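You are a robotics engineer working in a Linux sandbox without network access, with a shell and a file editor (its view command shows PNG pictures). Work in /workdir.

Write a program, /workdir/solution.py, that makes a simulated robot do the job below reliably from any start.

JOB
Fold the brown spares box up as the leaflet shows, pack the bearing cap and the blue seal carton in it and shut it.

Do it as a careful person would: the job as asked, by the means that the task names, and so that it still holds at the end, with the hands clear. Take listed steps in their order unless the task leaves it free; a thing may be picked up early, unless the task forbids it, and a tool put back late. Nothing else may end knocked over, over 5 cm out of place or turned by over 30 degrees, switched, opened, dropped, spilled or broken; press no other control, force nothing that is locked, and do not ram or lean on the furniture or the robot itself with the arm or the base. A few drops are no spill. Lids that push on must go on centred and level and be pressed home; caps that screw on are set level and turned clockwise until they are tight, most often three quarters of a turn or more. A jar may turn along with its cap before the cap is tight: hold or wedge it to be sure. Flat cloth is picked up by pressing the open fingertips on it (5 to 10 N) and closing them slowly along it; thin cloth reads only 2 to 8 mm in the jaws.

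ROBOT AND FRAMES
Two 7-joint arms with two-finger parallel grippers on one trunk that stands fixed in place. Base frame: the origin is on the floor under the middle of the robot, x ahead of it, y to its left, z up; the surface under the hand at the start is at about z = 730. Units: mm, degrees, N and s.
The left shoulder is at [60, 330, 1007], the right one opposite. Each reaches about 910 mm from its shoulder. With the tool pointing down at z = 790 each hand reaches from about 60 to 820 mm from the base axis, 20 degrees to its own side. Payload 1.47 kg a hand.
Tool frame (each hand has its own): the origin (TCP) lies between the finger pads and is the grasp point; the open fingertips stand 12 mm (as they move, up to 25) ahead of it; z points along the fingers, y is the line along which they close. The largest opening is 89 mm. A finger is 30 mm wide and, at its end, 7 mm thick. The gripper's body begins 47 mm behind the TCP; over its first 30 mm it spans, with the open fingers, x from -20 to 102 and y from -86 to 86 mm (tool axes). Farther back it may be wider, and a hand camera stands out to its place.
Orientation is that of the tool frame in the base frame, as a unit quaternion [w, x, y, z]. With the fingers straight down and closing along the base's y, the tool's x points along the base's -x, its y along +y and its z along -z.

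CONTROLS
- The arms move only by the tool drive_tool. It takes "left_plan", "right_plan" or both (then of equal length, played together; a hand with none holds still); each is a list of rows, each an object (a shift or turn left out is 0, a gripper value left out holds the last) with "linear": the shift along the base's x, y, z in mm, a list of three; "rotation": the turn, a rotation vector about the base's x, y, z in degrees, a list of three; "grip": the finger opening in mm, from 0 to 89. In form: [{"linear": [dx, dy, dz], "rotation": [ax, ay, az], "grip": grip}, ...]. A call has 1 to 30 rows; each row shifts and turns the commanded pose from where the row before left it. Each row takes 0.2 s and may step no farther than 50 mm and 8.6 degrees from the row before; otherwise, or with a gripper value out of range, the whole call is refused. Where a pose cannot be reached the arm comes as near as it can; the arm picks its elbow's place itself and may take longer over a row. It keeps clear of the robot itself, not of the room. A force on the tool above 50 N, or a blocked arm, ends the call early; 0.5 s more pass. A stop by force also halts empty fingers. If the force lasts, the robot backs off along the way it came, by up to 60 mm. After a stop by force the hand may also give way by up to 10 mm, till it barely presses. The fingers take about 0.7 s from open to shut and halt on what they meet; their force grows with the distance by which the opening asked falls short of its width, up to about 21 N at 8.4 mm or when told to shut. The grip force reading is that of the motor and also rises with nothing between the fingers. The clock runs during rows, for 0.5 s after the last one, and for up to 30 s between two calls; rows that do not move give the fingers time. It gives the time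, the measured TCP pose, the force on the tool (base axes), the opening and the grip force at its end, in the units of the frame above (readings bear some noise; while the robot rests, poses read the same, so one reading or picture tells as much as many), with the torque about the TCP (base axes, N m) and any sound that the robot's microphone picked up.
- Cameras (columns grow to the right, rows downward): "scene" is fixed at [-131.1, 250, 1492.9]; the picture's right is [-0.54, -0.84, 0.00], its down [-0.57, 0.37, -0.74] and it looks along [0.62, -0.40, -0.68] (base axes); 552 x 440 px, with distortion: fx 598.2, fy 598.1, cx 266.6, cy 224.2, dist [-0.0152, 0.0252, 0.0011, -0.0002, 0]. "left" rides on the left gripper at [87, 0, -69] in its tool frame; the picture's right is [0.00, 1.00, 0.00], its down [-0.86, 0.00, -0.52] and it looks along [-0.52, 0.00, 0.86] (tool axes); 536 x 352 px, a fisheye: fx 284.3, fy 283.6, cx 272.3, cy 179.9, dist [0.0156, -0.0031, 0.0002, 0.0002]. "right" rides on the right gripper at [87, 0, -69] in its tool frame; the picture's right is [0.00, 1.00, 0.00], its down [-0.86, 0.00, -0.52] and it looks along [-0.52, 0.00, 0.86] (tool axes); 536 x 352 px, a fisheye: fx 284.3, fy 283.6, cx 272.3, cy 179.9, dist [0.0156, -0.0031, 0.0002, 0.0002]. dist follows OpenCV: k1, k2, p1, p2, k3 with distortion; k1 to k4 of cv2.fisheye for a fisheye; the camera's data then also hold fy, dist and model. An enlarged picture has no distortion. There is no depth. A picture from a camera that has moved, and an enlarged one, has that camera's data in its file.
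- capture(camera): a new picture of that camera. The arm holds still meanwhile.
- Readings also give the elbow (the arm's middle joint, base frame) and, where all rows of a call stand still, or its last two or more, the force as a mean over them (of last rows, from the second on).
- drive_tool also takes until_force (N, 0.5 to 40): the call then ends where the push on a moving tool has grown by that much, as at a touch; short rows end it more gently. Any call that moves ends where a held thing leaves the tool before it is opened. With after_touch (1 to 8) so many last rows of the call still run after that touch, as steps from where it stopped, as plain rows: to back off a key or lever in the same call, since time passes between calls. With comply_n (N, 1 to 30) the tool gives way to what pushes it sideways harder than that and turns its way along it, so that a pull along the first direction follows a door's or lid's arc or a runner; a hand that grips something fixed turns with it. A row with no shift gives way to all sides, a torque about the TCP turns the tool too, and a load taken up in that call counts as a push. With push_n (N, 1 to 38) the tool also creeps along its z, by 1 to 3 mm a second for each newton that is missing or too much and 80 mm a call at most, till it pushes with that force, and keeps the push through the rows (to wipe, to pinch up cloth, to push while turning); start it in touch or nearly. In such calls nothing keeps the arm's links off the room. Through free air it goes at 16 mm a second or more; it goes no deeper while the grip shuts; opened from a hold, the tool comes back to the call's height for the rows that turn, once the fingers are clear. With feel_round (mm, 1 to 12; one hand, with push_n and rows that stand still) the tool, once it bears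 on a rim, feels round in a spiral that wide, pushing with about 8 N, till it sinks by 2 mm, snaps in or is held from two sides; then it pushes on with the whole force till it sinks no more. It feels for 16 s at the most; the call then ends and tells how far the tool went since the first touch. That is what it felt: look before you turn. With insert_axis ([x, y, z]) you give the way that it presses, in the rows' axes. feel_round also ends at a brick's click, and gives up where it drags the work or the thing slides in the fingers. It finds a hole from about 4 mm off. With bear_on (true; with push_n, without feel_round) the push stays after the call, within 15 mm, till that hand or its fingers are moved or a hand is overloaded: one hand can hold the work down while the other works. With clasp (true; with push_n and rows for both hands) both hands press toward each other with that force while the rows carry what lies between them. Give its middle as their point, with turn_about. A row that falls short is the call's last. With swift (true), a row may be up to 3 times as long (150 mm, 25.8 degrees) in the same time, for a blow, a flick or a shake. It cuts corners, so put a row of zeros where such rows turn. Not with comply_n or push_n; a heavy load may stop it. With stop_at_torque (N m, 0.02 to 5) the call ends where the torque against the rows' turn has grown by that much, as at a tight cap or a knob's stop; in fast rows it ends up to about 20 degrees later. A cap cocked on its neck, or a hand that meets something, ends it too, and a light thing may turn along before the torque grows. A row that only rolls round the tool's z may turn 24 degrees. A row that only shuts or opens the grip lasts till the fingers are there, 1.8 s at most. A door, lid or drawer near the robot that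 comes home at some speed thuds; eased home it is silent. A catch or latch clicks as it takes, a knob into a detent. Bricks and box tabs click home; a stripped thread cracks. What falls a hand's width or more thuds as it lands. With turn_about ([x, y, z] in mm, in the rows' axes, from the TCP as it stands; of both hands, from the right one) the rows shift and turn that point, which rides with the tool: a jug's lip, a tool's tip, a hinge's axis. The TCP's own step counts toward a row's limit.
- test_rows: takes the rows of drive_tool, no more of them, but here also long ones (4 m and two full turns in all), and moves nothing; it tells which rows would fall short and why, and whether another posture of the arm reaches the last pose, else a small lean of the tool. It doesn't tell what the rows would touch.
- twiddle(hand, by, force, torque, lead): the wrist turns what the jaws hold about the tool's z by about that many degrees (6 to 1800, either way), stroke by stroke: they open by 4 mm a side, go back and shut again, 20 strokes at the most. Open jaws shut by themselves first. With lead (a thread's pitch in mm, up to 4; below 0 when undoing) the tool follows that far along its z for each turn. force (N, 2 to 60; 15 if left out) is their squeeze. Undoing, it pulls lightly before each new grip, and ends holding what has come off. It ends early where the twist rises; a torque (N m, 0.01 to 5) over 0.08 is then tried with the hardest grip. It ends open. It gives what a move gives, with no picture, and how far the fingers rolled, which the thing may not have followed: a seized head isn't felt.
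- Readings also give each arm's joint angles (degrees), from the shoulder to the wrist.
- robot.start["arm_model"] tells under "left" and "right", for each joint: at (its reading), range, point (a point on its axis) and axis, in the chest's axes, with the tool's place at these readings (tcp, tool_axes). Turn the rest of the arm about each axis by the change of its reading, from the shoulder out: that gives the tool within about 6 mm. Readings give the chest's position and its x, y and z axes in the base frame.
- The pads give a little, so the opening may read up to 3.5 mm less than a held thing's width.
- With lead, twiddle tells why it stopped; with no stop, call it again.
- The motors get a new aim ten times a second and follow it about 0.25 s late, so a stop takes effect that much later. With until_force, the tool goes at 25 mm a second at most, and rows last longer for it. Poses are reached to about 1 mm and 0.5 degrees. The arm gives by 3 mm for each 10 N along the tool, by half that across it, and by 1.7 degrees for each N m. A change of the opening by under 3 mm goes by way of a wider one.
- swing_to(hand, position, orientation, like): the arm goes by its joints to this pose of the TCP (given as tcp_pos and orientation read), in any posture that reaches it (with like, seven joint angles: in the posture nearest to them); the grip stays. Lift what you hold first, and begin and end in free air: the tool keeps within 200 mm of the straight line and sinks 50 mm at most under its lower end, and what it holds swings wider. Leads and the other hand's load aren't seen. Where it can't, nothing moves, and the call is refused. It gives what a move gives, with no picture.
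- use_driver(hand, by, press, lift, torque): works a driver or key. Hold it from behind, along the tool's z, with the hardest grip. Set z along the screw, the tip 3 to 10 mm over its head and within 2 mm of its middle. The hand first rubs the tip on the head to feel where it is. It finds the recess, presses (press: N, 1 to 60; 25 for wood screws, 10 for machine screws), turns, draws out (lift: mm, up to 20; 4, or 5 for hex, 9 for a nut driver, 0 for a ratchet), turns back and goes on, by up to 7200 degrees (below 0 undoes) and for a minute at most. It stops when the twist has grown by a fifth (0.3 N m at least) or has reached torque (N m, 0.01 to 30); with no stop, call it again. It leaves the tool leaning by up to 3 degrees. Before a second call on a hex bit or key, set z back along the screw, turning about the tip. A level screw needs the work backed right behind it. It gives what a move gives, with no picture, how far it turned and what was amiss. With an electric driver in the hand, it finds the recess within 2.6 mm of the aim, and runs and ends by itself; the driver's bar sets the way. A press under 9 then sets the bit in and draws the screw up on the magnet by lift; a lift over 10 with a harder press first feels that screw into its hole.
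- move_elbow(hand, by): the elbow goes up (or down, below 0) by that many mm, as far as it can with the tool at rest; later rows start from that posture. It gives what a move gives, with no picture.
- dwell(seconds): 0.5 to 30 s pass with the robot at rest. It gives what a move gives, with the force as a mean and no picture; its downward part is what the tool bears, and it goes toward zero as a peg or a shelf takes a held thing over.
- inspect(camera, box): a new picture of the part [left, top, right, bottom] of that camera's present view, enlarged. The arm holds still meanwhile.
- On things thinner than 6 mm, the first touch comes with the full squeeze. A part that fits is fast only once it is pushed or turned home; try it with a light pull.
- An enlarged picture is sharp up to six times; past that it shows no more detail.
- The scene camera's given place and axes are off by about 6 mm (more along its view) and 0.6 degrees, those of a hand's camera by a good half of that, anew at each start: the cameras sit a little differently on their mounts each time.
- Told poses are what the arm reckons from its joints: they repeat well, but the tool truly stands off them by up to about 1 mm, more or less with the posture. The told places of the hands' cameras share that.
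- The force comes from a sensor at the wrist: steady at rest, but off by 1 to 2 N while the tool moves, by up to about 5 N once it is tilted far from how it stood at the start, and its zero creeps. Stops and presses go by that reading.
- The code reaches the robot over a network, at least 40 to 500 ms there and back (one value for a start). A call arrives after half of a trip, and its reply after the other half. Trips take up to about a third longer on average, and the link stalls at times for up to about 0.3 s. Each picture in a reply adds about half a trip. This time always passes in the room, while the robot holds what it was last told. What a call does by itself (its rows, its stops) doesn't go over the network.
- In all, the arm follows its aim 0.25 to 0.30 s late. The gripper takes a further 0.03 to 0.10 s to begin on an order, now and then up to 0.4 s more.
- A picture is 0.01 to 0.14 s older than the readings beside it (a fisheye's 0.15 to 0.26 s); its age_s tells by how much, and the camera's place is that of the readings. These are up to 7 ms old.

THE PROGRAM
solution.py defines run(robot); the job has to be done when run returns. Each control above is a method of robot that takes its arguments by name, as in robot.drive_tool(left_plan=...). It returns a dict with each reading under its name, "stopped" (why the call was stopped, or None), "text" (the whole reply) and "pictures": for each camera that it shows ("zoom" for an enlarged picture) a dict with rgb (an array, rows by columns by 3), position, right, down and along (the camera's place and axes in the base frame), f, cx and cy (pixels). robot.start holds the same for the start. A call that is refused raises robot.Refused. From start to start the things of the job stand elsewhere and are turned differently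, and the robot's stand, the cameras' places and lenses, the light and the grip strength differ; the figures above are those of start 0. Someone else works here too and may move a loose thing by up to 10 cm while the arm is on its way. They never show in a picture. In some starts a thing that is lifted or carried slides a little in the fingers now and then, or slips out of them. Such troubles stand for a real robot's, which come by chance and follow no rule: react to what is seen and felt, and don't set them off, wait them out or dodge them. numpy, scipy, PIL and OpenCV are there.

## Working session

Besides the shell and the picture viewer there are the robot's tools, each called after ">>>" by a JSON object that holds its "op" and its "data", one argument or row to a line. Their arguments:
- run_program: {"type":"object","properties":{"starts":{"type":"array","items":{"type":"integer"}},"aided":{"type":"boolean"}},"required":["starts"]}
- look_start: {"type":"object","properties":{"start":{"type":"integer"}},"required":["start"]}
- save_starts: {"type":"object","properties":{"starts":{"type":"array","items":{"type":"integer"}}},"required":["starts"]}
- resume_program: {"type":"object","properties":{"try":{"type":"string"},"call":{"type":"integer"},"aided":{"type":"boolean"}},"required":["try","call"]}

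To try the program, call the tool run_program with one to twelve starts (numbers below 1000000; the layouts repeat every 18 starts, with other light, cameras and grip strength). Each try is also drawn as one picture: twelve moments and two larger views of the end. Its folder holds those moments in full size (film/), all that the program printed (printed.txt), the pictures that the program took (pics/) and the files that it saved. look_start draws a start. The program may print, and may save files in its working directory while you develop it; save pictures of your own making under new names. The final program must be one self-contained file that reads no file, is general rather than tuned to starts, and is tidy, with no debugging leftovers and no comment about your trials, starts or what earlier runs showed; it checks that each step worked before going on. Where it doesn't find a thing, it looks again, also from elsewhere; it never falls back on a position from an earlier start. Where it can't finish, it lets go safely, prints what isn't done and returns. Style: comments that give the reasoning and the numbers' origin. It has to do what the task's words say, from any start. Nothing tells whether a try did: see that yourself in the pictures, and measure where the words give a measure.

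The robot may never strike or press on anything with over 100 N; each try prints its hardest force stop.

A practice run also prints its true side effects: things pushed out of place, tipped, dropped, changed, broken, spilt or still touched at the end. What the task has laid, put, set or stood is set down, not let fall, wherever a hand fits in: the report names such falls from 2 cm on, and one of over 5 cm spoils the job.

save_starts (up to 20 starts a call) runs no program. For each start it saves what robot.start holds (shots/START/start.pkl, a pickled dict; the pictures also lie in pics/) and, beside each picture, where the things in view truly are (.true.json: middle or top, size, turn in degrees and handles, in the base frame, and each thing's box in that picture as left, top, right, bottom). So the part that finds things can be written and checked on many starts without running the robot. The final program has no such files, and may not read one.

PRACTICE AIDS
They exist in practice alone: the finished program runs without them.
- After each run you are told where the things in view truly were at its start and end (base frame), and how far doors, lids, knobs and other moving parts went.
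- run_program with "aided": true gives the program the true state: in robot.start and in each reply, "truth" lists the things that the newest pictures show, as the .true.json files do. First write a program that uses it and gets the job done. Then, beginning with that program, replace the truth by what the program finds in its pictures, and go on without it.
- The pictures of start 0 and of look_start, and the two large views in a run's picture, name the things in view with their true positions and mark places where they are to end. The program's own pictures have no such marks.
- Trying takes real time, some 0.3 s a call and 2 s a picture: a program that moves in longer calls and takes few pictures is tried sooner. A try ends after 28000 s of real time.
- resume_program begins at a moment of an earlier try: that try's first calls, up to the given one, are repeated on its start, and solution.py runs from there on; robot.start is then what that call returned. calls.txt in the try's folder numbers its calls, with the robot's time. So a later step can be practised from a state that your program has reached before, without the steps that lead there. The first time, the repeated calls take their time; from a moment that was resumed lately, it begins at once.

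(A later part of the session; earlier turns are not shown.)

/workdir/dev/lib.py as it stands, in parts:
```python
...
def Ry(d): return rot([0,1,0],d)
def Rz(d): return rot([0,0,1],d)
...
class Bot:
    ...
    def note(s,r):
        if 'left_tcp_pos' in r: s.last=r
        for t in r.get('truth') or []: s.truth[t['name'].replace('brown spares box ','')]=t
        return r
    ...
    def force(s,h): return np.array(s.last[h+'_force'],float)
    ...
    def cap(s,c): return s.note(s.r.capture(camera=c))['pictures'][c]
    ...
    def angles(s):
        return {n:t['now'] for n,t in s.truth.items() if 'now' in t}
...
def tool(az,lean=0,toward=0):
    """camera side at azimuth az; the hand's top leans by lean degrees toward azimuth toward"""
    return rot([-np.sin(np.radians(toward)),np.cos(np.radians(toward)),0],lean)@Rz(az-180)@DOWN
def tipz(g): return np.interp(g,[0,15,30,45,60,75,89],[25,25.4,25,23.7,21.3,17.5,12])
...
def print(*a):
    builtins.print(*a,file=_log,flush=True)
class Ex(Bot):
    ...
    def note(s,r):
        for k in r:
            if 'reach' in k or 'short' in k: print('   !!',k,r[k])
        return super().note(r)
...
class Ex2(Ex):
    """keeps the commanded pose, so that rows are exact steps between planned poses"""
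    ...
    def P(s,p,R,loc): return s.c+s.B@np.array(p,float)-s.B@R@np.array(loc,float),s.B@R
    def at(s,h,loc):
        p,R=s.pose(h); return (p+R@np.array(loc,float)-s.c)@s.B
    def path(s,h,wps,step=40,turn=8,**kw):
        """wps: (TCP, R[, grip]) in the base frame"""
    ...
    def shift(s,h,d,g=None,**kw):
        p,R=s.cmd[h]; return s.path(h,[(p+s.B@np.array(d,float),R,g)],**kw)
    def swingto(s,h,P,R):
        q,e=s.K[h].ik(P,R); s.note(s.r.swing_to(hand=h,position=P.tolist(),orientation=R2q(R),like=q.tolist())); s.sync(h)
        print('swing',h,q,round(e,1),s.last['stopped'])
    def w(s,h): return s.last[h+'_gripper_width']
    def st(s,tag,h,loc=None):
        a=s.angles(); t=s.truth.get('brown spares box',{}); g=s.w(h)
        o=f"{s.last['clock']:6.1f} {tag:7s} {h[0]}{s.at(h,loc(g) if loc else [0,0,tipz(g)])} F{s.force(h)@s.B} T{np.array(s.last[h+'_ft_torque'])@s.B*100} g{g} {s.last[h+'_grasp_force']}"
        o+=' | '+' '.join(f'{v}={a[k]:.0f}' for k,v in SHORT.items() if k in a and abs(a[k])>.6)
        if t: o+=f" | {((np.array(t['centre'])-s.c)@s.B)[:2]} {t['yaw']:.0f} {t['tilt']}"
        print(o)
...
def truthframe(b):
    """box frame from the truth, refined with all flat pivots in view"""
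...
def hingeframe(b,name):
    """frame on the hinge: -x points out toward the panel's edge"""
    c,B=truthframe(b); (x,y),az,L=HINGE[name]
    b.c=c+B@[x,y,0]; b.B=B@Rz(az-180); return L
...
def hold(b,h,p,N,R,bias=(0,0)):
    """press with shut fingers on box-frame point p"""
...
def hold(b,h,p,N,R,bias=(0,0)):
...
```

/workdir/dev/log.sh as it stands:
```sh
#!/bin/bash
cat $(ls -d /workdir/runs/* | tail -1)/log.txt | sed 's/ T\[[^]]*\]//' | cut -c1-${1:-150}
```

>>> {"op": "run_program", "data": {
  "starts": [9],
  "aided": true
}}

```text
start 9: the program ran to its end; ended at 38 s after 22 calls; force stops 0; side effects: spares box is still touched; picture: runs/020_start9/film.png
truly, at the start (base frame, mm): brown spares box middle [441.0, -4.0, 731.0], turned 171.0 degrees; bearing cap middle [689.0, 107.0, 742.0], turned -1.0 degrees; brown spares box inside top [441.0, -5.0, 733.0], turned 171.0 degrees; blue seal carton middle [508.0, 283.0, 741.0], turned 109.0 degrees; brown spares box back wall middle [423.0, -115.0, 731.0], turned to -0.0 degrees (shut 90.0, open 0.0); brown spares box left back ear middle [549.0, -134.0, 731.0], turned to 0.0 degrees (shut 90.0, open 0.0); brown spares box lid middle [406.0, -220.0, 731.0], turned to 0.0 degrees (shut 90.0, open 0.0); brown spares box left side middle [567.0, -24.0, 731.0], turned to 0.0 degrees (shut 90.0, open 0.0); brown spares box left lid wing middle [521.0, -242.0, 731.0], turned to 0.0 degrees (shut 90.0, open 0.0); brown spares box right back ear middle [298.0, -94.0, 731.0], turned to 0.0 degrees (shut 90.0, open 0.0); brown spares box right lid wing middle [290.0, -205.0, 731.0], turned to 0.0 degrees (shut 90.0, open 0.0); brown spares box right side middle [315.0, 16.0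, 731.0], turned to 0.0 degrees (shut 90.0, open 0.0); brown spares box inner wall middle [468.0, 164.0, 731.0], turned to -0.0 degrees (shut 90.0, open 0.0); brown spares box wall top middle [463.0, 136.0, 731.0], turned to -0.0 degrees (shut 90.0, open 0.0); brown spares box front wall middle [459.0, 107.0, 731.0], turned to -0.0 degrees (shut 90.0, open 0.0); brown spares box lid flap middle [390.0, -321.0, 731.0], turned to 0.0 degrees (shut 90.0, open 0.0)
truly, at the end (base frame, mm): brown spares box middle [441.0, -4.0, 731.0], turned 170.0 degrees; bearing cap middle [689.0, 107.0, 742.0], turned -1.0 degrees; brown spares box inside top [440.0, -6.0, 733.0], turned 170.0 degrees; blue seal carton middle [508.0, 283.0, 741.0], turned 109.0 degrees; brown spares box left side middle [566.0, -25.0, 731.0], turned to 0.0 degrees (shut 90.0, open 0.0); brown spares box front wall middle [459.0, 106.0, 731.0], turned to 0.0 degrees (shut 90.0, open 0.0); brown spares box left back ear middle [547.0, -136.0, 732.0], turned to 0.0 degrees (shut 90.0, open 0.0); brown spares box wall top middle [464.0, 135.0, 732.0], turned to -0.0 degrees (shut 90.0, open 0.0); brown spares box inner wall middle [469.0, 163.0, 732.0], turned to -0.0 degrees (shut 90.0, open 0.0); brown spares box right side middle [315.0, 17.0, 731.0], turned to 0.0 degrees (shut 90.0, open 0.0); brown spares box back wall middle [422.0, -115.0, 731.0], turned to 0.0 degrees (shut 90.0, open 0.0); brown spares box left front ear middle [585.0, 86.0, 732.0], turned to 0.0 degrees (shut 90.0, open 0.0); brown spares box right front ear middle [334.0, 128.0, 732.0], turned to 0.0 degrees (shut 90.0, open 0.0); brown spares box left lid wing middle [519.0, -243.0, 732.0], turned to 0.0 degrees (shut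 90.0, open 0.0); brown spares box right back ear middle [297.0, -93.0, 732.0], turned to 0.0 degrees (shut 90.0, open 0.0); brown spares box lid middle [404.0, -221.0, 731.0], turned to -0.0 degrees (shut 90.0, open 0.0)
truly, parts that move: brown spares box back wall turns from 90 (shut) to 0 (open) degrees: -0 at the start, -0 to -0 on the way, 0 at the end; brown spares box left back ear turns from 90 (shut) to 0 (open) degrees: 0 at the start, 0 to 0 on the way, 0 at the end; brown spares box lid turns from 90 (shut) to 0 (open) degrees: 0 at the start, 0 to 0 on the way, -0 at the end; brown spares box left side turns from 90 (shut) to 0 (open) degrees: 0 at the start, 0 to 10.6 on the way, 0 at the end; brown spares box left lid wing turns from 90 (shut) to 0 (open) degrees: 0 at the start, 0 to 0 on the way, 0 at the end; brown spares box right back ear turns from 90 (shut) to 0 (open) degrees: 0 at the start, 0 to 0 on the way, 0 at the end; brown spares box right lid wing turns from 90 (shut) to 0 (open) degrees: 0 at the start, 0 to 0 on the way, 0 at the end; brown spares box right side turns from 90 (shut) to 0 (open) degrees: 0 at the start, 0 to 0 on the way, 0 at the end
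```

```bash
/workdir/dev/log.sh
```

```text
swing right [ -0.  -28.7   0.  146.7   0.   62.  -45. ] 0.0 None
swing left [ 34.7   2.2   0.1 135.9  24.8  27.4 -55. ] 0.0 None
12 hold l[ 0.1 45.1 2.3] F[-10.3 3.9 26.4] g0.0 o[0 0 0]||[0 0] 171
14 hold l[ 0.1 45. 2.2] F[-2.9 -0.1 29.2] g0.0 o[0 0 0]||[0 0] 171
16 hold l[ 0.3 45.1 2. ] F[-1. 0.4 28.2] g0.0 o[0 0 0]||[0 0] 171
left side -25 18 15 112
swing right [ 21.7  17.6   0.1 114.6  35.1  41.6  99.2] 0.0 None
F0 [ 1.  -0.3  0.4]
23 table r[-54.6 51.4 0.9] F[ 1.1 -0. 0.1] g69.9 o[ 1 0 28]||[102 0] 171
24 up r[-54.8 51.4 1.1] F[ 1.2 -0. 0.2] g69.9 o[ 1 0 28]||[102 0] 171
26 edge r[-50.6 50.6 1.8] F[-0.8 -0.3 0.3] g70.5 o[ 1 0 28]|Ls=1|[102 0] 171
pre 5.71790710575425
27 pre r[-50.2 50.6 2.5] F[-6.2 -0.6 0.2] g71.6 o[ 1 0 28]|Ls=2|[102 0] 171
29 lift r[-49.6 51. 6.2] F[-6.5 -1. -1.2] g71.6 o[ 2 0 29]|Ls=6|[102 0] 171
30 lift r[-48.5 51.3 10.2] F[-6.8 -0.7 -1.6] g71.6 o[ 2 0 29]|Ls=11|[102 0] 171
32 roll r[-43.4 50.5 9.4] F[0.2 0.4 0. ] g69.9 o[ 2 0 29]||[102 0] 170
33 roll r[-43.3 49.8 10.8] F[ 0.2 -0.4 0.4] g69.9 o[ 1 0 28]||[102 0] 170
35 roll r[-43. 49.8 12.8] F[-0.4 0.4 3.1] g69.9 o[ 1 0 28]||[102 0] 170
C [-15.  -35.    8.5] [-15.  -35.   18.3]
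36 yaw r[-42.7 18.8 13. ] F[-0.4 0. 1.4] g69.9 o[ 2 0 29]||[102 0] 170
37 th30 r[-37.9 18.4 23.7] F[-0.8 0.7 0.9] g69.9 o[ 1 0 28]||[102 0] 170
```

```bash
cd /workdir && cat > solution.py <<'EOF'
import sys; sys.path.insert(0,'/workdir/dev')
from lib import *
def scoop(b,h,name,y,camside,sg,back,top,N=9.5,l1=5,l2=13):
    """sg: +1 if the corner on the side away from the camera lifts first"""
    L=hingeframe(b,name); print(name,sg,back,top)
    g=70
    def RR(lean,al,yaw=0): return Rz(yaw)@Ry(-al)@tool(90*camside,lean*sg,-90*camside)
    f=1 if RR(0,0)[0,1]<0 else -1
    A=np.array([-15*sg,f*g/2,tipz(g)-.5]); Bc=A*[-1,1,1]
    sB=np.sign((RR(0,0)@(Bc-A))[1])
    yw=5*sB  # B stands off the edge
    locA=lambda w:A+[0,f*(w-g)/2,0]
    R=RR(l1,3.5,yw)
    b.swingto(h,*b.P([-L-4,y,120],R,A))
    b.path(h,[(*b.P([-L-4,y,6],R,A),g)],step=25); F0=b.force(h); print('F0',F0@b.B)
    b.shift(h,[0,0,-10],step=2,until_force=2); b.st('table',h,locA); z0=b.at(h,A)[2]
    b.shift(h,[12,0,0],step=2,until_force=4); b.st('edge',h,locA)
    e=b.at(h,locA(b.w(h))); F=(b.force(h)-F0)@b.B
    pre=(N+F[0])/1.0; print('pre',pre)
    def arc(th,pre): return np.array([e[0]+L-(L-pre)*np.cos(np.radians(th)),y,z0+(L-pre)*np.sin(np.radians(th))])
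    b.path(h,[b.P(arc(0,pre),R,A)]); b.st('pre',h,locA)
    b.path(h,[b.P(arc(3,pre),RR(0,4,yw),A)],step=2); b.st('lift',h,locA)
    b.path(h,[b.P(arc(8,pre),RR(-l2,6,yw),A)],step=2,turn=4); b.st('roll',h,locA)
    R=RR(-l2,6,yw)
    dB=R@(Bc-A); up=-R[:,2]; C=Bc+np.array([0,0,-1])*(-dB[2]/up[2]); locC=lambda w:C+[0,f*(w-g)/2,0]
    b.path(h,[b.P(arc(8,pre),RR(-l2,6,0),A)],turn=4); y=y+(R@(C-A))[1]
    b.path(h,[b.P(arc(8,pre),RR(-l2,6,-yw),C)],turn=4); b.st('yaw',h,locC)
    for ths in ((12,16,20),(25,30),(35,40,45),(50,55,60),(68,76,84),(90,95,100),(104,108,top)):
        b.path(h,[b.P(arc(t,np.interp(t,[15,30,60],[pre,pre*.7,2])),RR(-l2,np.interp(t,[8,20,60,90],[6,back,back,0]),-yw),C) for t in ths]); b.st(f'th{ths[-1]}',h,locC)
        if b.angles().get(name,9)<2: return
    for i in range(2):
        b.note(b.r.dwell(seconds=3)); b.st('dwell',h,locC)
    for i in range(8):
        b.shift(h,[-3.5,0,0]); b.st('back',h,locC)
    b.shift(h,[0,0,80]); b.st('off',h,locC)
    for i in range(2):
        b.note(b.r.dwell(seconds=5)); b.st('dwell',h,locC)
def run(robot):
    b=Ex2(robot); b.cap('scene')
    scoop(b,'right','left side',50,1,-1,20,112)
    b.cap('scene')
EOF
head -9 runs/020_start9/calls.txt | tr '\n' ';'
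```

```text
1 3.0 s swing_to;2 5.8 s swing_to;3 7.7 s drive_tool;4 9.6 s drive_tool;5 11.6 s drive_tool;6 13.6 s drive_tool;7 15.7 s drive_tool;8 15.9 s capture;9 19.9 s swing_to;
```

>>> {"op": "resume_program", "data": {
  "try": "020_start9",
  "call": 8,
  "aided": true
}}

```text
start 9: the program ran to its end; ended at 72 s after 31 calls; force stops 1, the hardest at 50 N; side effects: spares box is still touched; picture: runs/021_start9/film.png
truly, at the start (base frame, mm): brown spares box middle [441.0, -4.0, 731.0], turned 171.0 degrees; bearing cap middle [689.0, 107.0, 742.0], turned -1.0 degrees; brown spares box inside top [441.0, -5.0, 733.0], turned 171.0 degrees; blue seal carton middle [508.0, 283.0, 741.0], turned 109.0 degrees; brown spares box back wall middle [423.0, -115.0, 731.0], turned to -0.0 degrees (shut 90.0, open 0.0); brown spares box left back ear middle [549.0, -134.0, 731.0], turned to 0.0 degrees (shut 90.0, open 0.0); brown spares box lid middle [406.0, -220.0, 731.0], turned to 0.0 degrees (shut 90.0, open 0.0); brown spares box left side middle [567.0, -24.0, 731.0], turned to 0.0 degrees (shut 90.0, open 0.0); brown spares box left lid wing middle [521.0, -242.0, 731.0], turned to 0.0 degrees (shut 90.0, open 0.0); brown spares box right back ear middle [298.0, -94.0, 731.0], turned to 0.0 degrees (shut 90.0, open 0.0); brown spares box right lid wing middle [290.0, -205.0, 731.0], turned to 0.0 degrees (shut 90.0, open 0.0); brown spares box right side middle [315.0, 16.0, 731.0], turned to 0.0 degrees (shut 90.0, open 0.0); brown spares box inner wall middle [468.0, 164.0, 731.0], turned to -0.0 degrees (shut 90.0, open 0.0); brown spares box wall top middle [463.0, 136.0, 731.0], turned to -0.0 degrees (shut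 90.0, open 0.0); brown spares box front wall middle [459.0, 107.0, 731.0], turned to -0.0 degrees (shut 90.0, open 0.0); brown spares box lid flap middle [390.0, -321.0, 731.0], turned to 0.0 degrees (shut 90.0, open 0.0)
truly, at the end (base frame, mm): brown spares box middle [432.0, -2.0, 731.0], turned 169.0 degrees; bearing cap middle [689.0, 107.0, 742.0], turned -1.0 degrees; brown spares box inside top [432.0, -3.0, 733.0], turned 169.0 degrees; blue seal carton middle [508.0, 283.0, 741.0], turned 109.0 degrees; brown spares box left side middle [550.0, -25.0, 749.0], turned to 42.7 degrees (shut 90.0, open 0.0); brown spares box front wall middle [454.0, 108.0, 732.0], turned to 0.0 degrees (shut 90.0, open 0.0); brown spares box left back ear middle [529.0, -135.0, 749.0], turned to 0.0 degrees (shut 90.0, open 0.0); brown spares box wall top middle [459.0, 137.0, 732.0], turned to -0.0 degrees (shut 90.0, open 0.0); brown spares box inner wall middle [465.0, 165.0, 732.0], turned to -0.0 degrees (shut 90.0, open 0.0); brown spares box right side middle [307.0, 23.0, 732.0], turned to 0.2 degrees (shut 90.0, open 0.0); brown spares box back wall middle [410.0, -112.0, 731.0], turned to 0.0 degrees (shut 90.0, open 0.0); brown spares box left front ear middle [572.0, 85.0, 749.0], turned to 0.0 degrees (shut 90.0, open 0.0); brown spares box right front ear middle [329.0, 133.0, 732.0], turned to 0.0 degrees (shut 90.0, open 0.0); brown spares box left lid wing middle [504.0, -243.0, 732.0], turned to 0.1 degrees (shut 90.0, open 0.0); brown spares box right back ear middle [286.0, -87.0, 732.0], turned to 0.1 degrees (shut 90.0, open 0.0); brown spares box lid middle [390.0, -217.0, 731.0], turned to -0.0 degrees (shut 90.0, open 0.0)
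truly, parts that move: brown spares box back wall turns from 90 (shut) to 0 (open) degrees: -0 at the start, -0 to 0.1 on the way, 0 at the end; brown spares box left back ear turns from 90 (shut) to 0 (open) degrees: 0 at the start, 0 to 0 on the way, 0 at the end; brown spares box lid turns from 90 (shut) to 0 (open) degrees: 0 at the start, -0.1 to 0 on the way, -0 at the end; brown spares box left side turns from 90 (shut) to 0 (open) degrees: 0 at the start, 0 to 75.5 on the way, 42.7 at the end; brown spares box left lid wing turns from 90 (shut) to 0 (open) degrees: 0 at the start, 0 to 0.1 on the way, 0.1 at the end; brown spares box right back ear turns from 90 (shut) to 0 (open) degrees: 0 at the start, 0 to 0.1 on the way, 0.1 at the end; brown spares box right lid wing turns from 90 (shut) to 0 (open) degrees: 0 at the start, 0 to 0 on the way, 0 at the end; brown spares box right side turns from 90 (shut) to 0 (open) degrees: 0 at the start, 0 to 0.2 on the way, 0.2 at the end
```

```bash
/workdir/dev/log.sh
```

```text
left side -1 20 112
swing right [ 26.5  24.    0.1 101.7   7.5  54.  126.4] 0.0 None
F0 [ 0.1  0.7 -0.1]
24 table r[-55.5 49.9 0.8] F[ 0.6 -0.1 0.5] g69.9 o[ 1 0 28]||[102 0] 171
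26 edge r[-50.6 50.2 1.9] F[-1.7 -0.2 0.2] g70.5 o[ 1 0 28]|Ls=1|[102 0] 171
pre 7.717960422362845
28 pre r[-49.5 50.4 1.7] F[-9.1 -0.4 -0.4] g71.9 o[ 2 0 29]|Ls=2|[102 0] 171
29 lift r[-48.5 52. 3.6] F[-7.9 1. 0. ] g71.6 o[ 2 0 29]|Ls=4|[103 0] 170
30 roll r[-47.5 52.7 7.5] F[-7.7 3. 1. ] g71.6 o[ 2 0 30]|Ls=8|[103 0] 170
33 yaw r[-48.3 21.8 7.4] F[-8.3 1.8 1.1] g71.6 o[ 3 0 29]|Ls=7|[103 0] 170
34 th20 r[-46.5 22.4 15.2] F[-9.2 1.7 -1.2] g71.9 o[ 3 0 30]|Ls=16|[103 0] 170
36 th30 r[-43.9 22.2 22.3] F[-8.9 1.4 -0.6] g71.9 o[ 3 0 29]|Ls=25|[103 0] 170
37 th45 r[-37.1 22.3 33.8] F[-7.7 2.5 0.9] g71.6 o[ 3 0 29]|Ls=40|[103 0] 170
38 th60 r[-26.9 21.8 43.5] F[-5.9 2.7 1.5] g71.3 o[ 3 -1 30]|Ls=56|[103 0] 170
40 th84 r[-12.5 26.4 50.5] F[-15.6 6.1 1.5] g70.5 o[ 7 -3 26]|Ls=74|[104 0] 170
41 th100 r[-7.9 28.3 53.5] F[-28.3 6.9 4.8] g70.8 o[19 -6 29]|Ls=74|[108 1] 169
43 th112 r[-3.1 29.5 52.7] F[-37.6 6.7 5.4] g69.9 o[25 -6 28]|Ls=75|[112 0] 169
47 dwell r[-2.4 29.3 52.4] F[-37.7 6.1 4.8] g69.9 o[25 -6 28]|Ls=76|[112 0] 169
50 dwell r[-2.1 29.4 52.3] F[-37.5 6.3 4.7] g69.9 o[26 -6 28]|Ls=76|[112 0] 169
52 back r[-2.7 29.4 51.9] F[-30.9 8.9 7.1] g70.5 o[24 -6 29]|Ls=75|[112 0] 169
53 back r[-4. 29.4 51.6] F[-26.4 9.8 8.4] g70.5 o[23 -7 28]|Ls=74|[112 0] 169
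54 back r[-5.3 28.8 51.4] F[-23.6 9.7 7.8] g69.9 o[23 -6 30]|Ls=72|[112 0] 169
55 back r[-7.4 28.2 50.9] F[-21. 8.7 7.2] g69.9 o[21 -6 29]|Ls=69|[112 0] 169
56 back r[-9.5 27.4 50.1] F[-18.7 8.7 7.6] g70.5 o[21 -6 29]|Ls=67|[112 0] 169
57 back r[-11.3 26.5 49.8] F[-15.3 8.4 7.3] g70.5 o[17 -5 27]|Ls=65|[112 0] 169
58 back r[-12.6 26. 49.1] F[-12.8 7.5 6.8] g70.5 o[17 -4 28]|Ls=63|[112 0] 169
59 back r[-14.3 25. 48.3] F[-9.9 7. 5.2] g70.5 o[16 -4 28]|Ls=61|[112 0] 169
  STOP stopped in row 2 (left hand): the force on the tool passed its limit at 50 N (the readings are from 
60 off r[-11.8 29.5 62.8] F[-2.1 2.4 -0.3] g69.6 o[ 3 -4 3]|Ls=43|[111 -1] 169
66 dwell r[-12.8 30.8 62.2] F[-0.5 0.4 0.2] g69.9 o[1 0 1]|Ls=43|[111 -1] 169
72 dwell r[-12.8 30.8 62.2] F[-0.6 0.4 0.3] g69.9 o[1 0 1]|Ls=43|[111 -1] 169
```

```bash
cd /workdir
cat > dev/steps.py <<'EOF'
import sys; sys.path.insert(0,'/workdir/dev')
from lib import *
def scoop(b,h,name,y,camside,sg,back=12,N=9.5,l1=5,l2=13,g=50,swing=True):
    """sg: +1 if the corner on the side away from the camera lifts first. returns sweep function"""
    L=hingeframe(b,name); print('scoop',name,sg,back)
    def RR(lean,al,yaw=0): return Rz(yaw)@Ry(-al)@tool(90*camside,lean*sg,-90*camside)
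    f=1 if RR(0,0)[0,1]<0 else -1
    A=np.array([-15*sg,f*g/2,tipz(g)-.5]); Bc=A*[-1,1,1]
    sB=np.sign((RR(0,0)@(Bc-A))[1]); yw=5*sB; y=y-15*sB
    locA=lambda w:A+[0,f*(w-g)/2,0]
    R=RR(l1,5,yw)
    if swing: b.swingto(h,*b.P([-L+9,y,130],R,A))
    b.path(h,[(*b.P([-L+9,y,130],R,A),g),b.P([-L+9,y,9],R,A)],step=30); F0=b.force(h)
    b.shift(h,[0,0,-10],step=2,until_force=2); b.st('top',h,locA); z0=b.at(h,A)[2]-2.7
    b.path(h,[b.P([-L+9,y,z0+6],R,A),b.P([-L-5,y,z0+6],R,A),b.P([-L-5,y,z0],R,A)]); b.st('low',h,locA)
    b.shift(h,[12,0,0],step=2,until_force=4); b.st('edge',h,locA)
    e=b.at(h,locA(b.w(h))); F=(b.force(h)-F0)@b.B
    pre=(N+F[0])/1.0; x0=e[0]+L
    def arc(th,pre): return np.array([x0-(L-pre)*np.cos(np.radians(th)),y,z0+(L-pre)*np.sin(np.radians(th))])
    b.path(h,[b.P(arc(0,pre),R,A)]); b.st('pre',h,locA)
    R=RR(-l2,7,yw)
    dB=R@(Bc-A); up=-R[:,2]; C=Bc+np.array([0,0,-1])*(-dB[2]/up[2]); locC=lambda w:C+[0,f*(w-g)/2,0]
    t1=np.degrees(7.2/L)
    b.path(h,[b.P(arc(t1*3/8,pre),RR(0,5.5,yw),A),b.P(arc(t1,pre),R,A),b.P(arc(t1,pre),RR(-l2,7,0),A)],step=2,turn=4)
    y=y+(R@(C-A))[1]
    b.path(h,[b.P(arc(t1,pre),RR(-l2,7,-yw),C)],turn=4); b.st('yaw',h,locC)
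    def pose(t): return b.P(arc(t,np.interp(t,[20,35,60],[pre,pre*.7,2])),RR(np.interp(t,[25,60],[-l2,0]),np.interp(t,[8,20,60,90],[7,back,back,0]),np.interp(t,[25,60],[-yw,0])),C)
    return pose,locC
def sweep(b,h,name,pose,locC,top):
    for ths in ((12,16,20,25,30),(35,40,45,50,55,60),(68,76,84,90),(95,100,104,108,top)):
        b.path(h,[pose(t) for t in ths]); b.st(f'th{ths[-1]}',h,locC)
        if b.angles().get(name,9)<2: return False
    return True
EOF
cat > solution.py <<'EOF'
import sys; sys.path.insert(0,'/workdir/dev')
from steps import *
def run(robot):
    b=Ex2(robot); b.c,b.B=truthframe(b); h='right'
    b.swingto('right',np.array([380,-330,950.]),tool(45))
    hold(b,'left',(0,55),28,tool(90,18,110))
    b.cap('scene')
    pose,loc=scoop(b,h,'left side',45,1,1)
    if not sweep(b,h,'left side',pose,loc,115): return
    b.note(b.r.dwell(seconds=5)); b.st('dwell',h,loc)
    for i in range(6):
        b.shift(h,[-5,0,0]); b.st('back',h,loc)
    b.shift(h,[0,0,80]); b.st('off',h,loc)
    b.note(b.r.dwell(seconds=10)); b.st('dwell',h,loc)
    b.cap('scene')
    pose,loc=scoop(b,h,'right side',-45,-1,1)
    if not sweep(b,h,'right side',pose,loc,125): return
    for i in range(3):
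        b.shift(h,[-11,0,0]); b.st('back',h,loc)
    b.shift(h,[0,0,80]); b.st('off',h,loc)
    b.cap('scene')
EOF
```

```text
(no output)
```

>>> {"op": "run_program", "data": {
  "starts": [9],
  "aided": true
}}

```text
start 9: the program ran to its end; ended at 35 s after 16 calls; force stops 0; side effects: spares box is still touched; picture: runs/022_start9/film.png
truly, at the start (base frame, mm): brown spares box middle [441.0, -4.0, 731.0], turned 171.0 degrees; bearing cap middle [689.0, 107.0, 742.0], turned -1.0 degrees; brown spares box inside top [441.0, -5.0, 733.0], turned 171.0 degrees; blue seal carton middle [508.0, 283.0, 741.0], turned 109.0 degrees; brown spares box back wall middle [423.0, -115.0, 731.0], turned to -0.0 degrees (shut 90.0, open 0.0); brown spares box left back ear middle [549.0, -134.0, 731.0], turned to 0.0 degrees (shut 90.0, open 0.0); brown spares box lid middle [406.0, -220.0, 731.0], turned to 0.0 degrees (shut 90.0, open 0.0); brown spares box left side middle [567.0, -24.0, 731.0], turned to 0.0 degrees (shut 90.0, open 0.0); brown spares box left lid wing middle [521.0, -242.0, 731.0], turned to 0.0 degrees (shut 90.0, open 0.0); brown spares box right back ear middle [298.0, -94.0, 731.0], turned to 0.0 degrees (shut 90.0, open 0.0); brown spares box right lid wing middle [290.0, -205.0, 731.0], turned to 0.0 degrees (shut 90.0, open 0.0); brown spares box right side middle [315.0, 16.0, 731.0], turned to 0.0 degrees (shut 90.0, open 0.0); brown spares box inner wall middle [468.0, 164.0, 731.0], turned to -0.0 degrees (shut 90.0, open 0.0); brown spares box wall top middle [463.0, 136.0, 731.0], turned to -0.0 degrees (shut 90.0, open 0.0); brown spares box front wall middle [459.0, 107.0, 731.0], turned to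 -0.0 degrees (shut 90.0, open 0.0); brown spares box lid flap middle [390.0, -321.0, 731.0], turned to 0.0 degrees (shut 90.0, open 0.0)
truly, at the end (base frame, mm): brown spares box middle [441.0, -4.0, 731.0], turned 170.0 degrees; bearing cap middle [689.0, 107.0, 742.0], turned -1.0 degrees; brown spares box inside top [440.0, -6.0, 733.0], turned 170.0 degrees; blue seal carton middle [508.0, 283.0, 741.0], turned 109.0 degrees; brown spares box left side middle [566.0, -25.0, 731.0], turned to 0.0 degrees (shut 90.0, open 0.0); brown spares box front wall middle [459.0, 107.0, 731.0], turned to 0.0 degrees (shut 90.0, open 0.0); brown spares box left back ear middle [548.0, -135.0, 732.0], turned to 0.1 degrees (shut 90.0, open 0.0); brown spares box wall top middle [464.0, 135.0, 732.0], turned to -0.0 degrees (shut 90.0, open 0.0); brown spares box inner wall middle [469.0, 163.0, 732.0], turned to -0.0 degrees (shut 90.0, open 0.0); brown spares box right side middle [315.0, 17.0, 731.0], turned to 0.0 degrees (shut 90.0, open 0.0); brown spares box right front ear middle [334.0, 128.0, 732.0], turned to 0.0 degrees (shut 90.0, open 0.0); brown spares box back wall middle [422.0, -115.0, 731.0], turned to 0.0 degrees (shut 90.0, open 0.0); brown spares box left front ear middle [585.0, 86.0, 732.0], turned to 0.1 degrees (shut 90.0, open 0.0); brown spares box left lid wing middle [519.0, -243.0, 732.0], turned to 0.0 degrees (shut 90.0, open 0.0); brown spares box right back ear middle [297.0, -93.0, 732.0], turned to 0.0 degrees (shut 90.0, open 0.0); brown spares box lid middle [405.0, -221.0, 732.0], turned to -0.0 degrees (shut 90.0, open 0.0)
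truly, parts that move: brown spares box back wall turns from 90 (shut) to 0 (open) degrees: -0 at the start, -0 to -0 on the way, 0 at the end; brown spares box left back ear turns from 90 (shut) to 0 (open) degrees: 0 at the start, 0 to 0.1 on the way, 0.1 at the end; brown spares box lid turns from 90 (shut) to 0 (open) degrees: 0 at the start, 0 to 0 on the way, -0 at the end; brown spares box left side turns from 90 (shut) to 0 (open) degrees: 0 at the start, 0 to 2.2 on the way, 0 at the end; brown spares box left lid wing turns from 90 (shut) to 0 (open) degrees: 0 at the start, 0 to 0 on the way, 0 at the end; brown spares box right back ear turns from 90 (shut) to 0 (open) degrees: 0 at the start, 0 to 0 on the way, 0 at the end; brown spares box right lid wing turns from 90 (shut) to 0 (open) degrees: 0 at the start, 0 to 0 on the way, 0 at the end; brown spares box right side turns from 90 (shut) to 0 (open) degrees: 0 at the start, 0 to 0 on the way, 0 at the end
```

```bash
/workdir/dev/log.sh
```

```text
swing right [ -0.  -28.7   0.  146.7   0.   62.  -45. ] 0.0 None
swing left [ 33.1   2.3   0.1 134.2  24.   33.1  94.9] 0.0 None
15 hold l[ 0.9 54.5 2.1] F[-10.7 3.9 28.7] g0.0 o[0 0 0]||[1 0] 171
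17 hold l[ 0.9 54.6 2.1] F[-1.3 0.7 29.1] g0.0 o[0 0 0]||[1 0] 171
scoop left side 1 12
swing right [ 28.5  26.9  -0.1  93.2  -1.6  66.8 123. ] 0.0 None
25 top r[-42.9 30.3 4. ] F[-0.6 0.3 0.4] g49.9 o[ 1 -1 29]||[101 0] 171
26 low r[-56.8 29.2 1.9] F[-0.3 0.2 0.5] g49.9 o[ 2 -1 29]||[101 0] 171
29 edge r[-50.4 29.9 2.1] F[-2.5 -0.2 0.3] g50.5 o[ 2 -1 30]|Ls=1|[101 0] 171
30 pre r[-49.5 30.4 2.9] F[-9.3 -0.7 -0.2] g51.9 o[ 2 -1 29]|Ls=2|[102 0] 171
33 yaw r[-45.6 59.1 10.1] F[-2.7 -1.1 4.8] g50.8 o[ 1 1 27]||[102 0] 170
35 th30 r[-37.8 60. 22.6] F[0.5 0.2 0.2] g49.9 o[ 1 1 27]||[102 0] 170
```

```bash
cd /workdir && cat > solution.py <<'EOF'
import sys; sys.path.insert(0,'/workdir/dev')
from steps import *
def trial(b,h,name,y,lean,al,dz,N,g=80,down=0):
    L=hingeframe(b,name); camside=1
    RR=lambda lean,al,yaw=0: Rz(yaw)@Ry(-al)@tool(90*camside,lean,-90*camside)
    f=1 if RR(0,0)[0,1]<0 else -1
    A=np.array([-15,f*g/2,tipz(g)-.5]); R=RR(lean,al,4); locA=lambda w:A+[0,f*(w-g)/2,0]
    b.path(h,[(*b.P([-L-4,y,14],R,A),g),b.P([-L-4,y,5],R,A)],step=20); F0=b.force(h)
    b.shift(h,[0,0,-8],step=2,until_force=2); zt=b.at(h,A)[2]
    if dz: b.shift(h,[0,0,dz])
    b.shift(h,[12,0,0],step=2,until_force=3); e=b.at(h,locA(b.w(h))); F=(b.force(h)-F0)@b.B; a0=b.angles()[name]
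    pre=(N+F[0])/1.0
    b.shift(h,[pre,0,-down]); e1=b.at(h,locA(b.w(h))); F1=(b.force(h)-F0)@b.B; a1=b.angles()[name]
    b.shift(h,[.4,0,6+down],step=2); e2=b.at(h,locA(b.w(h))); F2=(b.force(h)-F0)@b.B; a2=b.angles()[name]
    print(f'lean{lean} al{al} dz{dz} N{N} dn{down}: zt {zt:.1f} | x {e[0]+L:.1f} z {e[2]-zt:.1f} a {a0} | x {e1[0]+L:.1f} z {e1[2]-zt:.1f} a {a1} F {F1[0]:.1f} {F1[2]:.1f} | z {e2[2]-zt:.1f} a {a2} F {F2[0]:.1f} {F2[2]:.1f}')
    b.shift(h,[-pre-5,0,3])
def run(robot):
    b=Ex2(robot); b.cap('scene'); h='right'; L=hingeframe(b,'left side')
    b.swingto(h,*b.P([-30,40,130],tool(90),[0,0,25]))
    for lean in (0,5,15,30):
        for al,dz,N,dn in ((3,0,9,0),(3,1,9,0),(3,0,5,0),(6,0,9,0),(3,0,9,2)):
            trial(b,h,'left side',45,lean,al,dz,N,down=dn)
EOF
head -9 runs/022_start9/calls.txt | tr '\n' ';'
```

```text
1 3.0 s swing_to;2 8.7 s swing_to;3 10.6 s drive_tool;4 12.6 s drive_tool;5 14.6 s drive_tool;6 16.6 s drive_tool;7 16.9 s capture;8 21.3 s swing_to;9 23.4 s drive_tool;
```

>>> {"op": "resume_program", "data": {
  "try": "022_start9",
  "call": 7,
  "aided": true
}}

```text
start 9: the program ran to its end; ended at 198 s after 126 calls; force stops 0; side effects: spares box is still touched; picture: runs/023_start9/film.png
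truly, at the start (base frame, mm): brown spares box middle [441.0, -4.0, 731.0], turned 171.0 degrees; bearing cap middle [689.0, 107.0, 742.0], turned -1.0 degrees; brown spares box inside top [441.0, -5.0, 733.0], turned 171.0 degrees; blue seal carton middle [508.0, 283.0, 741.0], turned 109.0 degrees; brown spares box back wall middle [423.0, -115.0, 731.0], turned to -0.0 degrees (shut 90.0, open 0.0); brown spares box left back ear middle [549.0, -134.0, 731.0], turned to 0.0 degrees (shut 90.0, open 0.0); brown spares box lid middle [406.0, -220.0, 731.0], turned to 0.0 degrees (shut 90.0, open 0.0); brown spares box left side middle [567.0, -24.0, 731.0], turned to 0.0 degrees (shut 90.0, open 0.0); brown spares box left lid wing middle [521.0, -242.0, 731.0], turned to 0.0 degrees (shut 90.0, open 0.0); brown spares box right back ear middle [298.0, -94.0, 731.0], turned to 0.0 degrees (shut 90.0, open 0.0); brown spares box right lid wing middle [290.0, -205.0, 731.0], turned to 0.0 degrees (shut 90.0, open 0.0); brown spares box right side middle [315.0, 16.0, 731.0], turned to 0.0 degrees (shut 90.0, open 0.0); brown spares box inner wall middle [468.0, 164.0, 731.0], turned to -0.0 degrees (shut 90.0, open 0.0); brown spares box wall top middle [463.0, 136.0, 731.0], turned to -0.0 degrees (shut 90.0, open 0.0); brown spares box front wall middle [459.0, 107.0, 731.0], turned to -0.0 degrees (shut 90.0, open 0.0); brown spares box lid flap middle [390.0, -321.0, 731.0], turned to 0.0 degrees (shut 90.0, open 0.0)
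truly, at the end (base frame, mm): brown spares box middle [433.0, -4.0, 731.0], turned 166.0 degrees; bearing cap middle [689.0, 107.0, 742.0], turned -1.0 degrees; brown spares box inside top [433.0, -5.0, 733.0], turned 166.0 degrees; blue seal carton middle [508.0, 283.0, 741.0], turned 109.0 degrees; brown spares box left side middle [557.0, -35.0, 732.0], turned to 0.1 degrees (shut 90.0, open 0.0); brown spares box left back ear middle [529.0, -143.0, 732.0], turned to 0.0 degrees (shut 90.0, open 0.0); brown spares box front wall middle [460.0, 105.0, 732.0], turned to 0.1 degrees (shut 90.0, open 0.0); brown spares box wall top middle [467.0, 133.0, 732.0], turned to -0.0 degrees (shut 90.0, open 0.0); brown spares box inner wall middle [474.0, 161.0, 732.0], turned to -0.0 degrees (shut 90.0, open 0.0); brown spares box right side middle [310.0, 27.0, 732.0], turned to 0.1 degrees (shut 90.0, open 0.0); brown spares box back wall middle [406.0, -113.0, 731.0], turned to 0.0 degrees (shut 90.0, open 0.0); brown spares box right front ear middle [337.0, 136.0, 732.0], turned to 0.0 degrees (shut 90.0, open 0.0); brown spares box left front ear middle [584.0, 75.0, 732.0], turned to 0.0 degrees (shut 90.0, open 0.0); brown spares box left lid wing middle [493.0, -248.0, 732.0], turned to 0.0 degrees (shut 90.0, open 0.0); brown spares box right back ear middle [283.0, -82.0, 732.0], turned to 0.0 degrees (shut 90.0, open 0.0); brown spares box lid middle [380.0, -217.0, 731.0], turned to -0.0 degrees (shut 90.0, open 0.0)
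truly, parts that move: brown spares box back wall turns from 90 (shut) to 0 (open) degrees: -0 at the start, -0 to -0 on the way, 0 at the end; brown spares box left back ear turns from 90 (shut) to 0 (open) degrees: 0 at the start, 0 to 0 on the way, 0 at the end; brown spares box lid turns from 90 (shut) to 0 (open) degrees: 0 at the start, 0 to 0 on the way, -0 at the end; brown spares box left side turns from 90 (shut) to 0 (open) degrees: 0 at the start, 0 to 10 on the way, 0.1 at the end; brown spares box left lid wing turns from 90 (shut) to 0 (open) degrees: 0 at the start, 0 to 0 on the way, 0 at the end; brown spares box right back ear turns from 90 (shut) to 0 (open) degrees: 0 at the start, 0 to 0 on the way, 0 at the end; brown spares box right lid wing turns from 90 (shut) to 0 (open) degrees: 0 at the start, 0 to 0 on the way, 0 at the end; brown spares box right side turns from 90 (shut) to 0 (open) degrees: 0 at the start, 0 to 0.1 on the way, 0.1 at the end
```

```bash
/workdir/dev/log.sh
```

```text
swing right [ 27.7  23.8   0.   99.4   0.   56.8 126.8] 0.0 None
lean0 al3 dz0 N9 dn0: zt 1.0 | x 0.8 z 0.4 a 0.2 | x 2.1 z 2.4 a 3.2 F -8.8 -0.3 | z 6.6 a 8.0 F -8.0 -1.7
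lean0 al3 dz1 N9 dn0: zt 1.0 | x 4.0 z 2.4 a -0.0 | x 11.6 z 2.8 a -0.0 F -0.3 3.2 | z 6.9 a 0.0 F 0.2 -0.1
lean0 al3 dz0 N5 dn0: zt 1.2 | x 0.9 z 0.4 a 0.6 | x 1.0 z 0.3 a 1.0 F -5.2 -0.6 | z 5.8 a 7.1 F -6.4 -1.9
lean0 al6 dz0 N9 dn0: zt 1.3 | x 1.2 z 0.4 a 0.8 | x 2.0 z 2.3 a 3.5 F -8.1 0.0 | z 7.2 a 8.7 F -8.2 -1.5
lean0 al3 dz0 N9 dn2: zt 1.3 | x 0.8 z 0.1 a 0.2 | x 1.9 z 0.3 a 1.4 F -8.2 -0.2 | z 6.7 a 8.4 F -7.6 -1.4
lean5 al3 dz0 N9 dn0: zt 1.0 | x 0.9 z 0.3 a 0.8 | x 2.3 z 2.3 a 3.6 F -9.0 -0.8 | z 7.3 a 9.1 F -8.9 -1.6
lean5 al3 dz1 N9 dn0: zt 1.1 | x 1.0 z 1.0 a 0.9 | x 1.6 z 3.5 a 4.7 F -8.6 -0.6 | z 8.1 a 9.7 F -8.2 -1.7
lean5 al3 dz0 N5 dn0: zt 1.3 | x 1.2 z 0.2 a 0.7 | x 1.3 z 0.5 a 1.2 F -5.3 -0.4 | z 5.7 a 7.3 F -5.4 -1.6
lean5 al6 dz0 N9 dn0: zt 1.4 | x 1.0 z 0.3 a 0.5 | x 2.1 z 1.6 a 2.8 F -10.0 -0.6 | z 6.9 a 8.8 F -9.3 -1.5
lean5 al3 dz0 N9 dn2: zt 1.1 | x 1.2 z 0.9 a 1.3 | x 1.3 z 0.9 a 2.1 F -9.0 -0.2 | z 7.0 a 8.8 F -8.6 -1.4
lean15 al3 dz0 N9 dn0: zt 0.9 | x 0.9 z 0.5 a 0.6 | x 1.3 z 2.6 a 3.8 F -8.9 -0.5 | z 7.4 a 9.1 F -8.8 -1.3
lean15 al3 dz1 N9 dn0: zt 1.0 | x 0.8 z 1.6 a 1.4 | x 1.5 z 3.1 a 3.8 F -9.2 -0.7 | z 8.2 a 9.8 F -8.8 -1.5
lean15 al3 dz0 N5 dn0: zt 1.1 | x 0.9 z 0.7 a 0.7 | x 0.9 z 1.2 a 1.9 F -5.1 -0.8 | z 6.0 a 7.3 F -5.4 -2.0
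lean15 al6 dz0 N9 dn0: zt 1.3 | x 1.2 z -0.1 a 0.6 | x 1.5 z 2.2 a 3.6 F -9.0 -0.8 | z 6.6 a 8.7 F -9.3 -1.6
lean15 al3 dz0 N9 dn2: zt 1.0 | x 1.0 z 0.1 a 0.2 | x 1.4 z 0.7 a 1.7 F -9.0 -0.3 | z 7.4 a 9.1 F -8.8 -1.7
lean30 al3 dz0 N9 dn0: zt 0.9 | x 0.9 z 0.1 a 0.3 | x 1.0 z 1.6 a 2.7 F -9.9 0.1 | z 7.2 a 9.0 F -9.8 -1.6
lean30 al3 dz1 N9 dn0: zt 1.0 | x 0.9 z 0.6 a 0.3 | x 1.1 z 3.2 a 3.9 F -9.6 0.2 | z 8.4 a 10.0 F -9.7 -1.6
lean30 al3 dz0 N5 dn0: zt 1.0 | x 1.2 z -0.1 a 0.2 | x 1.2 z 0.5 a 1.3 F -5.4 -0.6 | z 6.3 a 7.1 F -5.5 -1.5
lean30 al6 dz0 N9 dn0: zt 1.4 | x 1.0 z -0.2 a 0.2 | x 1.5 z 2.5 a 4.1 F -10.0 -0.5 | z 7.1 a 9.1 F -9.3 -1.3
lean30 al3 dz0 N9 dn2: zt 1.1 | x 0.7 z 0.3 a 0.7 | x 1.2 z 0.3 a 1.3 F -9.7 0.2 | z 7.1 a 9.0 F -9.2 -1.7
```

```bash
cd /workdir && cat > solution.py <<'EOF'
import sys; sys.path.insert(0,'/workdir/dev')
from steps import *
def trial(b,h,name,y,g,l1,l2,yw,lift,N,comb,sg=1,dz=0):
    L=hingeframe(b,name); camside=1; al=np.degrees(4.2/g)
    RR=lambda lean,al,yaw=0: Rz(yaw*sg)@Ry(-al)@tool(90*camside,lean*sg,-90*camside)
    f=1 if RR(0,0)[0,1]<0 else -1
    A=np.array([-15*sg,f*g/2,tipz(g)-.5]); Bc=A*[-1,1,1]; R=RR(l1,al,yw); locA=lambda w:A+[0,f*(w-g)/2,0]; y-=15*sg
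    b.path(h,[(*b.P([-L-4,y,14],R,A),g),b.P([-L-4,y,5],R,A)],step=20); F0=b.force(h)
    b.shift(h,[0,0,-8],step=2,until_force=2); zt=b.at(h,A)[2]
    if dz: b.shift(h,[0,0,dz])
    b.shift(h,[12,0,0],step=2,until_force=3); e=b.at(h,locA(b.w(h))); F=(b.force(h)-F0)@b.B
    pre=(N+F[0])/1.0; o=f'g{g} l{l1},{l2} yw{yw} lift{lift} N{N} c{comb} sg{sg} dz{dz}:'
    def rep():
        nonlocal o
        F=(b.force(h)-F0)@b.B; o+=f' | {b.at(h,A)[2]-zt:.1f},{b.at(h,Bc)[2]-zt:.1f} c{L*np.sin(np.radians(b.angles()[name])):.1f} F{F[0]:.0f},{F[2]:.0f}'
    P=lambda z,pre=pre: np.array([e[0]+pre+z*z/2/L,y,zt+z])
    b.path(h,[b.P(P(-1),R,A)])
    R2=RR(-l2,al+3,yw)
    if comb: b.path(h,[b.P(P(lift),R2,A)],step=2,turn=4); rep()
    else:
        b.path(h,[b.P(P(lift-2),R,A)],step=2); rep()
        b.path(h,[b.P(P(lift),R2,A)],step=2,turn=4); rep()
    dB=R2@(Bc-A); up=-R2[:,2]; C=Bc+np.array([0,0,-1])*(-dB[2]/up[2])
    w=[b.P(P(lift),RR(-l2,al+3,0),A)]; y+=(R2@(C-A))[1]
    b.path(h,w+[b.P(P(lift),RR(-l2,al+3,-yw),C),b.P(P(lift+5),RR(-l2,al+7,-yw),C)],turn=4,step=3); rep()
    print(o)
    b.shift(h,[-pre-7,0,0])
def run(robot):
    b=Ex2(robot); b.cap('scene'); h='right'; L=hingeframe(b,'left side')
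    b.swingto(h,*b.P([-30,40,130],tool(90),[0,0,25]))
    for g in (50,75):
      for comb in (0,1):
        for l1,l2,yw,lift,N,sg,dz in ((5,13,5,6,8,1,0),(5,13,5,6,8,1,1),(5,13,5,6,8,-1,0),(10,10,8,6,8,1,0),(5,13,2,6,8,1,0),(5,13,5,6,6,1,0)):
            trial(b,h,'left side',45,g,l1,l2,yw,lift,N,comb,sg,dz)
EOF
```

```text
(no output)
```

>>> {"op": "resume_program", "data": {
  "try": "022_start9",
  "call": 7,
  "aided": true
}}

```text
start 9: the program ran to its end; ended at 314 s after 186 calls; force stops 0; side effects: spares box is still touched; picture: runs/024_start9/film.png
truly, at the start (base frame, mm): brown spares box middle [441.0, -4.0, 731.0], turned 171.0 degrees; bearing cap middle [689.0, 107.0, 742.0], turned -1.0 degrees; brown spares box inside top [441.0, -5.0, 733.0], turned 171.0 degrees; blue seal carton middle [508.0, 283.0, 741.0], turned 109.0 degrees; brown spares box back wall middle [423.0, -115.0, 731.0], turned to -0.0 degrees (shut 90.0, open 0.0); brown spares box left back ear middle [549.0, -134.0, 731.0], turned to 0.0 degrees (shut 90.0, open 0.0); brown spares box lid middle [406.0, -220.0, 731.0], turned to 0.0 degrees (shut 90.0, open 0.0); brown spares box left side middle [567.0, -24.0, 731.0], turned to 0.0 degrees (shut 90.0, open 0.0); brown spares box left lid wing middle [521.0, -242.0, 731.0], turned to 0.0 degrees (shut 90.0, open 0.0); brown spares box right back ear middle [298.0, -94.0, 731.0], turned to 0.0 degrees (shut 90.0, open 0.0); brown spares box right lid wing middle [290.0, -205.0, 731.0], turned to 0.0 degrees (shut 90.0, open 0.0); brown spares box right side middle [315.0, 16.0, 731.0], turned to 0.0 degrees (shut 90.0, open 0.0); brown spares box inner wall middle [468.0, 164.0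, 731.0], turned to -0.0 degrees (shut 90.0, open 0.0); brown spares box wall top middle [463.0, 136.0, 731.0], turned to -0.0 degrees (shut 90.0, open 0.0); brown spares box front wall middle [459.0, 107.0, 731.0], turned to -0.0 degrees (shut 90.0, open 0.0); brown spares box lid flap middle [390.0, -321.0, 731.0], turned to 0.0 degrees (shut 90.0, open 0.0)
truly, at the end (base frame, mm): brown spares box middle [428.0, -3.0, 731.0], turned 162.0 degrees; bearing cap middle [689.0, 107.0, 742.0], turned -1.0 degrees; brown spares box inside top [427.0, -5.0, 733.0], turned 162.0 degrees; blue seal carton middle [508.0, 283.0, 741.0], turned 109.0 degrees; brown spares box left side middle [549.0, -43.0, 732.0], turned to 0.4 degrees (shut 90.0, open 0.0); brown spares box front wall middle [463.0, 104.0, 732.0], turned to 0.1 degrees (shut 90.0, open 0.0); brown spares box left back ear middle [514.0, -149.0, 732.0], turned to 0.4 degrees (shut 90.0, open 0.0); brown spares box wall top middle [472.0, 131.0, 732.0], turned to -0.0 degrees (shut 90.0, open 0.0); brown spares box inner wall middle [481.0, 158.0, 732.0], turned to -0.0 degrees (shut 90.0, open 0.0); brown spares box right side middle [307.0, 37.0, 732.0], turned to 0.1 degrees (shut 90.0, open 0.0); brown spares box back wall middle [393.0, -110.0, 731.0], turned to 0.0 degrees (shut 90.0, open 0.0); brown spares box right front ear middle [342.0, 143.0, 732.0], turned to 0.0 degrees (shut 90.0, open 0.0); brown spares box left front ear middle [584.0, 64.0, 732.0], turned to 0.3 degrees (shut 90.0, open 0.0); brown spares box left lid wing middle [469.0, -251.0, 732.0], turned to 0.0 degrees (shut 90.0, open 0.0); brown spares box right back ear middle [272.0, -70.0, 732.0], turned to 0.0 degrees (shut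 90.0, open 0.0); brown spares box lid middle [359.0, -211.0, 731.0], turned to -0.0 degrees (shut 90.0, open 0.0)
truly, parts that move: brown spares box back wall turns from 90 (shut) to 0 (open) degrees: -0 at the start, -0 to -0 on the way, 0 at the end; brown spares box left back ear turns from 90 (shut) to 0 (open) degrees: 0 at the start, 0 to 0.5 on the way, 0.4 at the end; brown spares box lid turns from 90 (shut) to 0 (open) degrees: 0 at the start, 0 to 0 on the way, -0 at the end; brown spares box left side turns from 90 (shut) to 0 (open) degrees: 0 at the start, 0 to 12.8 on the way, 0.4 at the end; brown spares box left lid wing turns from 90 (shut) to 0 (open) degrees: 0 at the start, 0 to 0 on the way, 0 at the end; brown spares box right back ear turns from 90 (shut) to 0 (open) degrees: 0 at the start, 0 to 0 on the way, 0 at the end; brown spares box right lid wing turns from 90 (shut) to 0 (open) degrees: 0 at the start, 0 to 0 on the way, 0 at the end; brown spares box right side turns from 90 (shut) to 0 (open) degrees: 0 at the start, 0 to 0.1 on the way, 0.1 at the end
```

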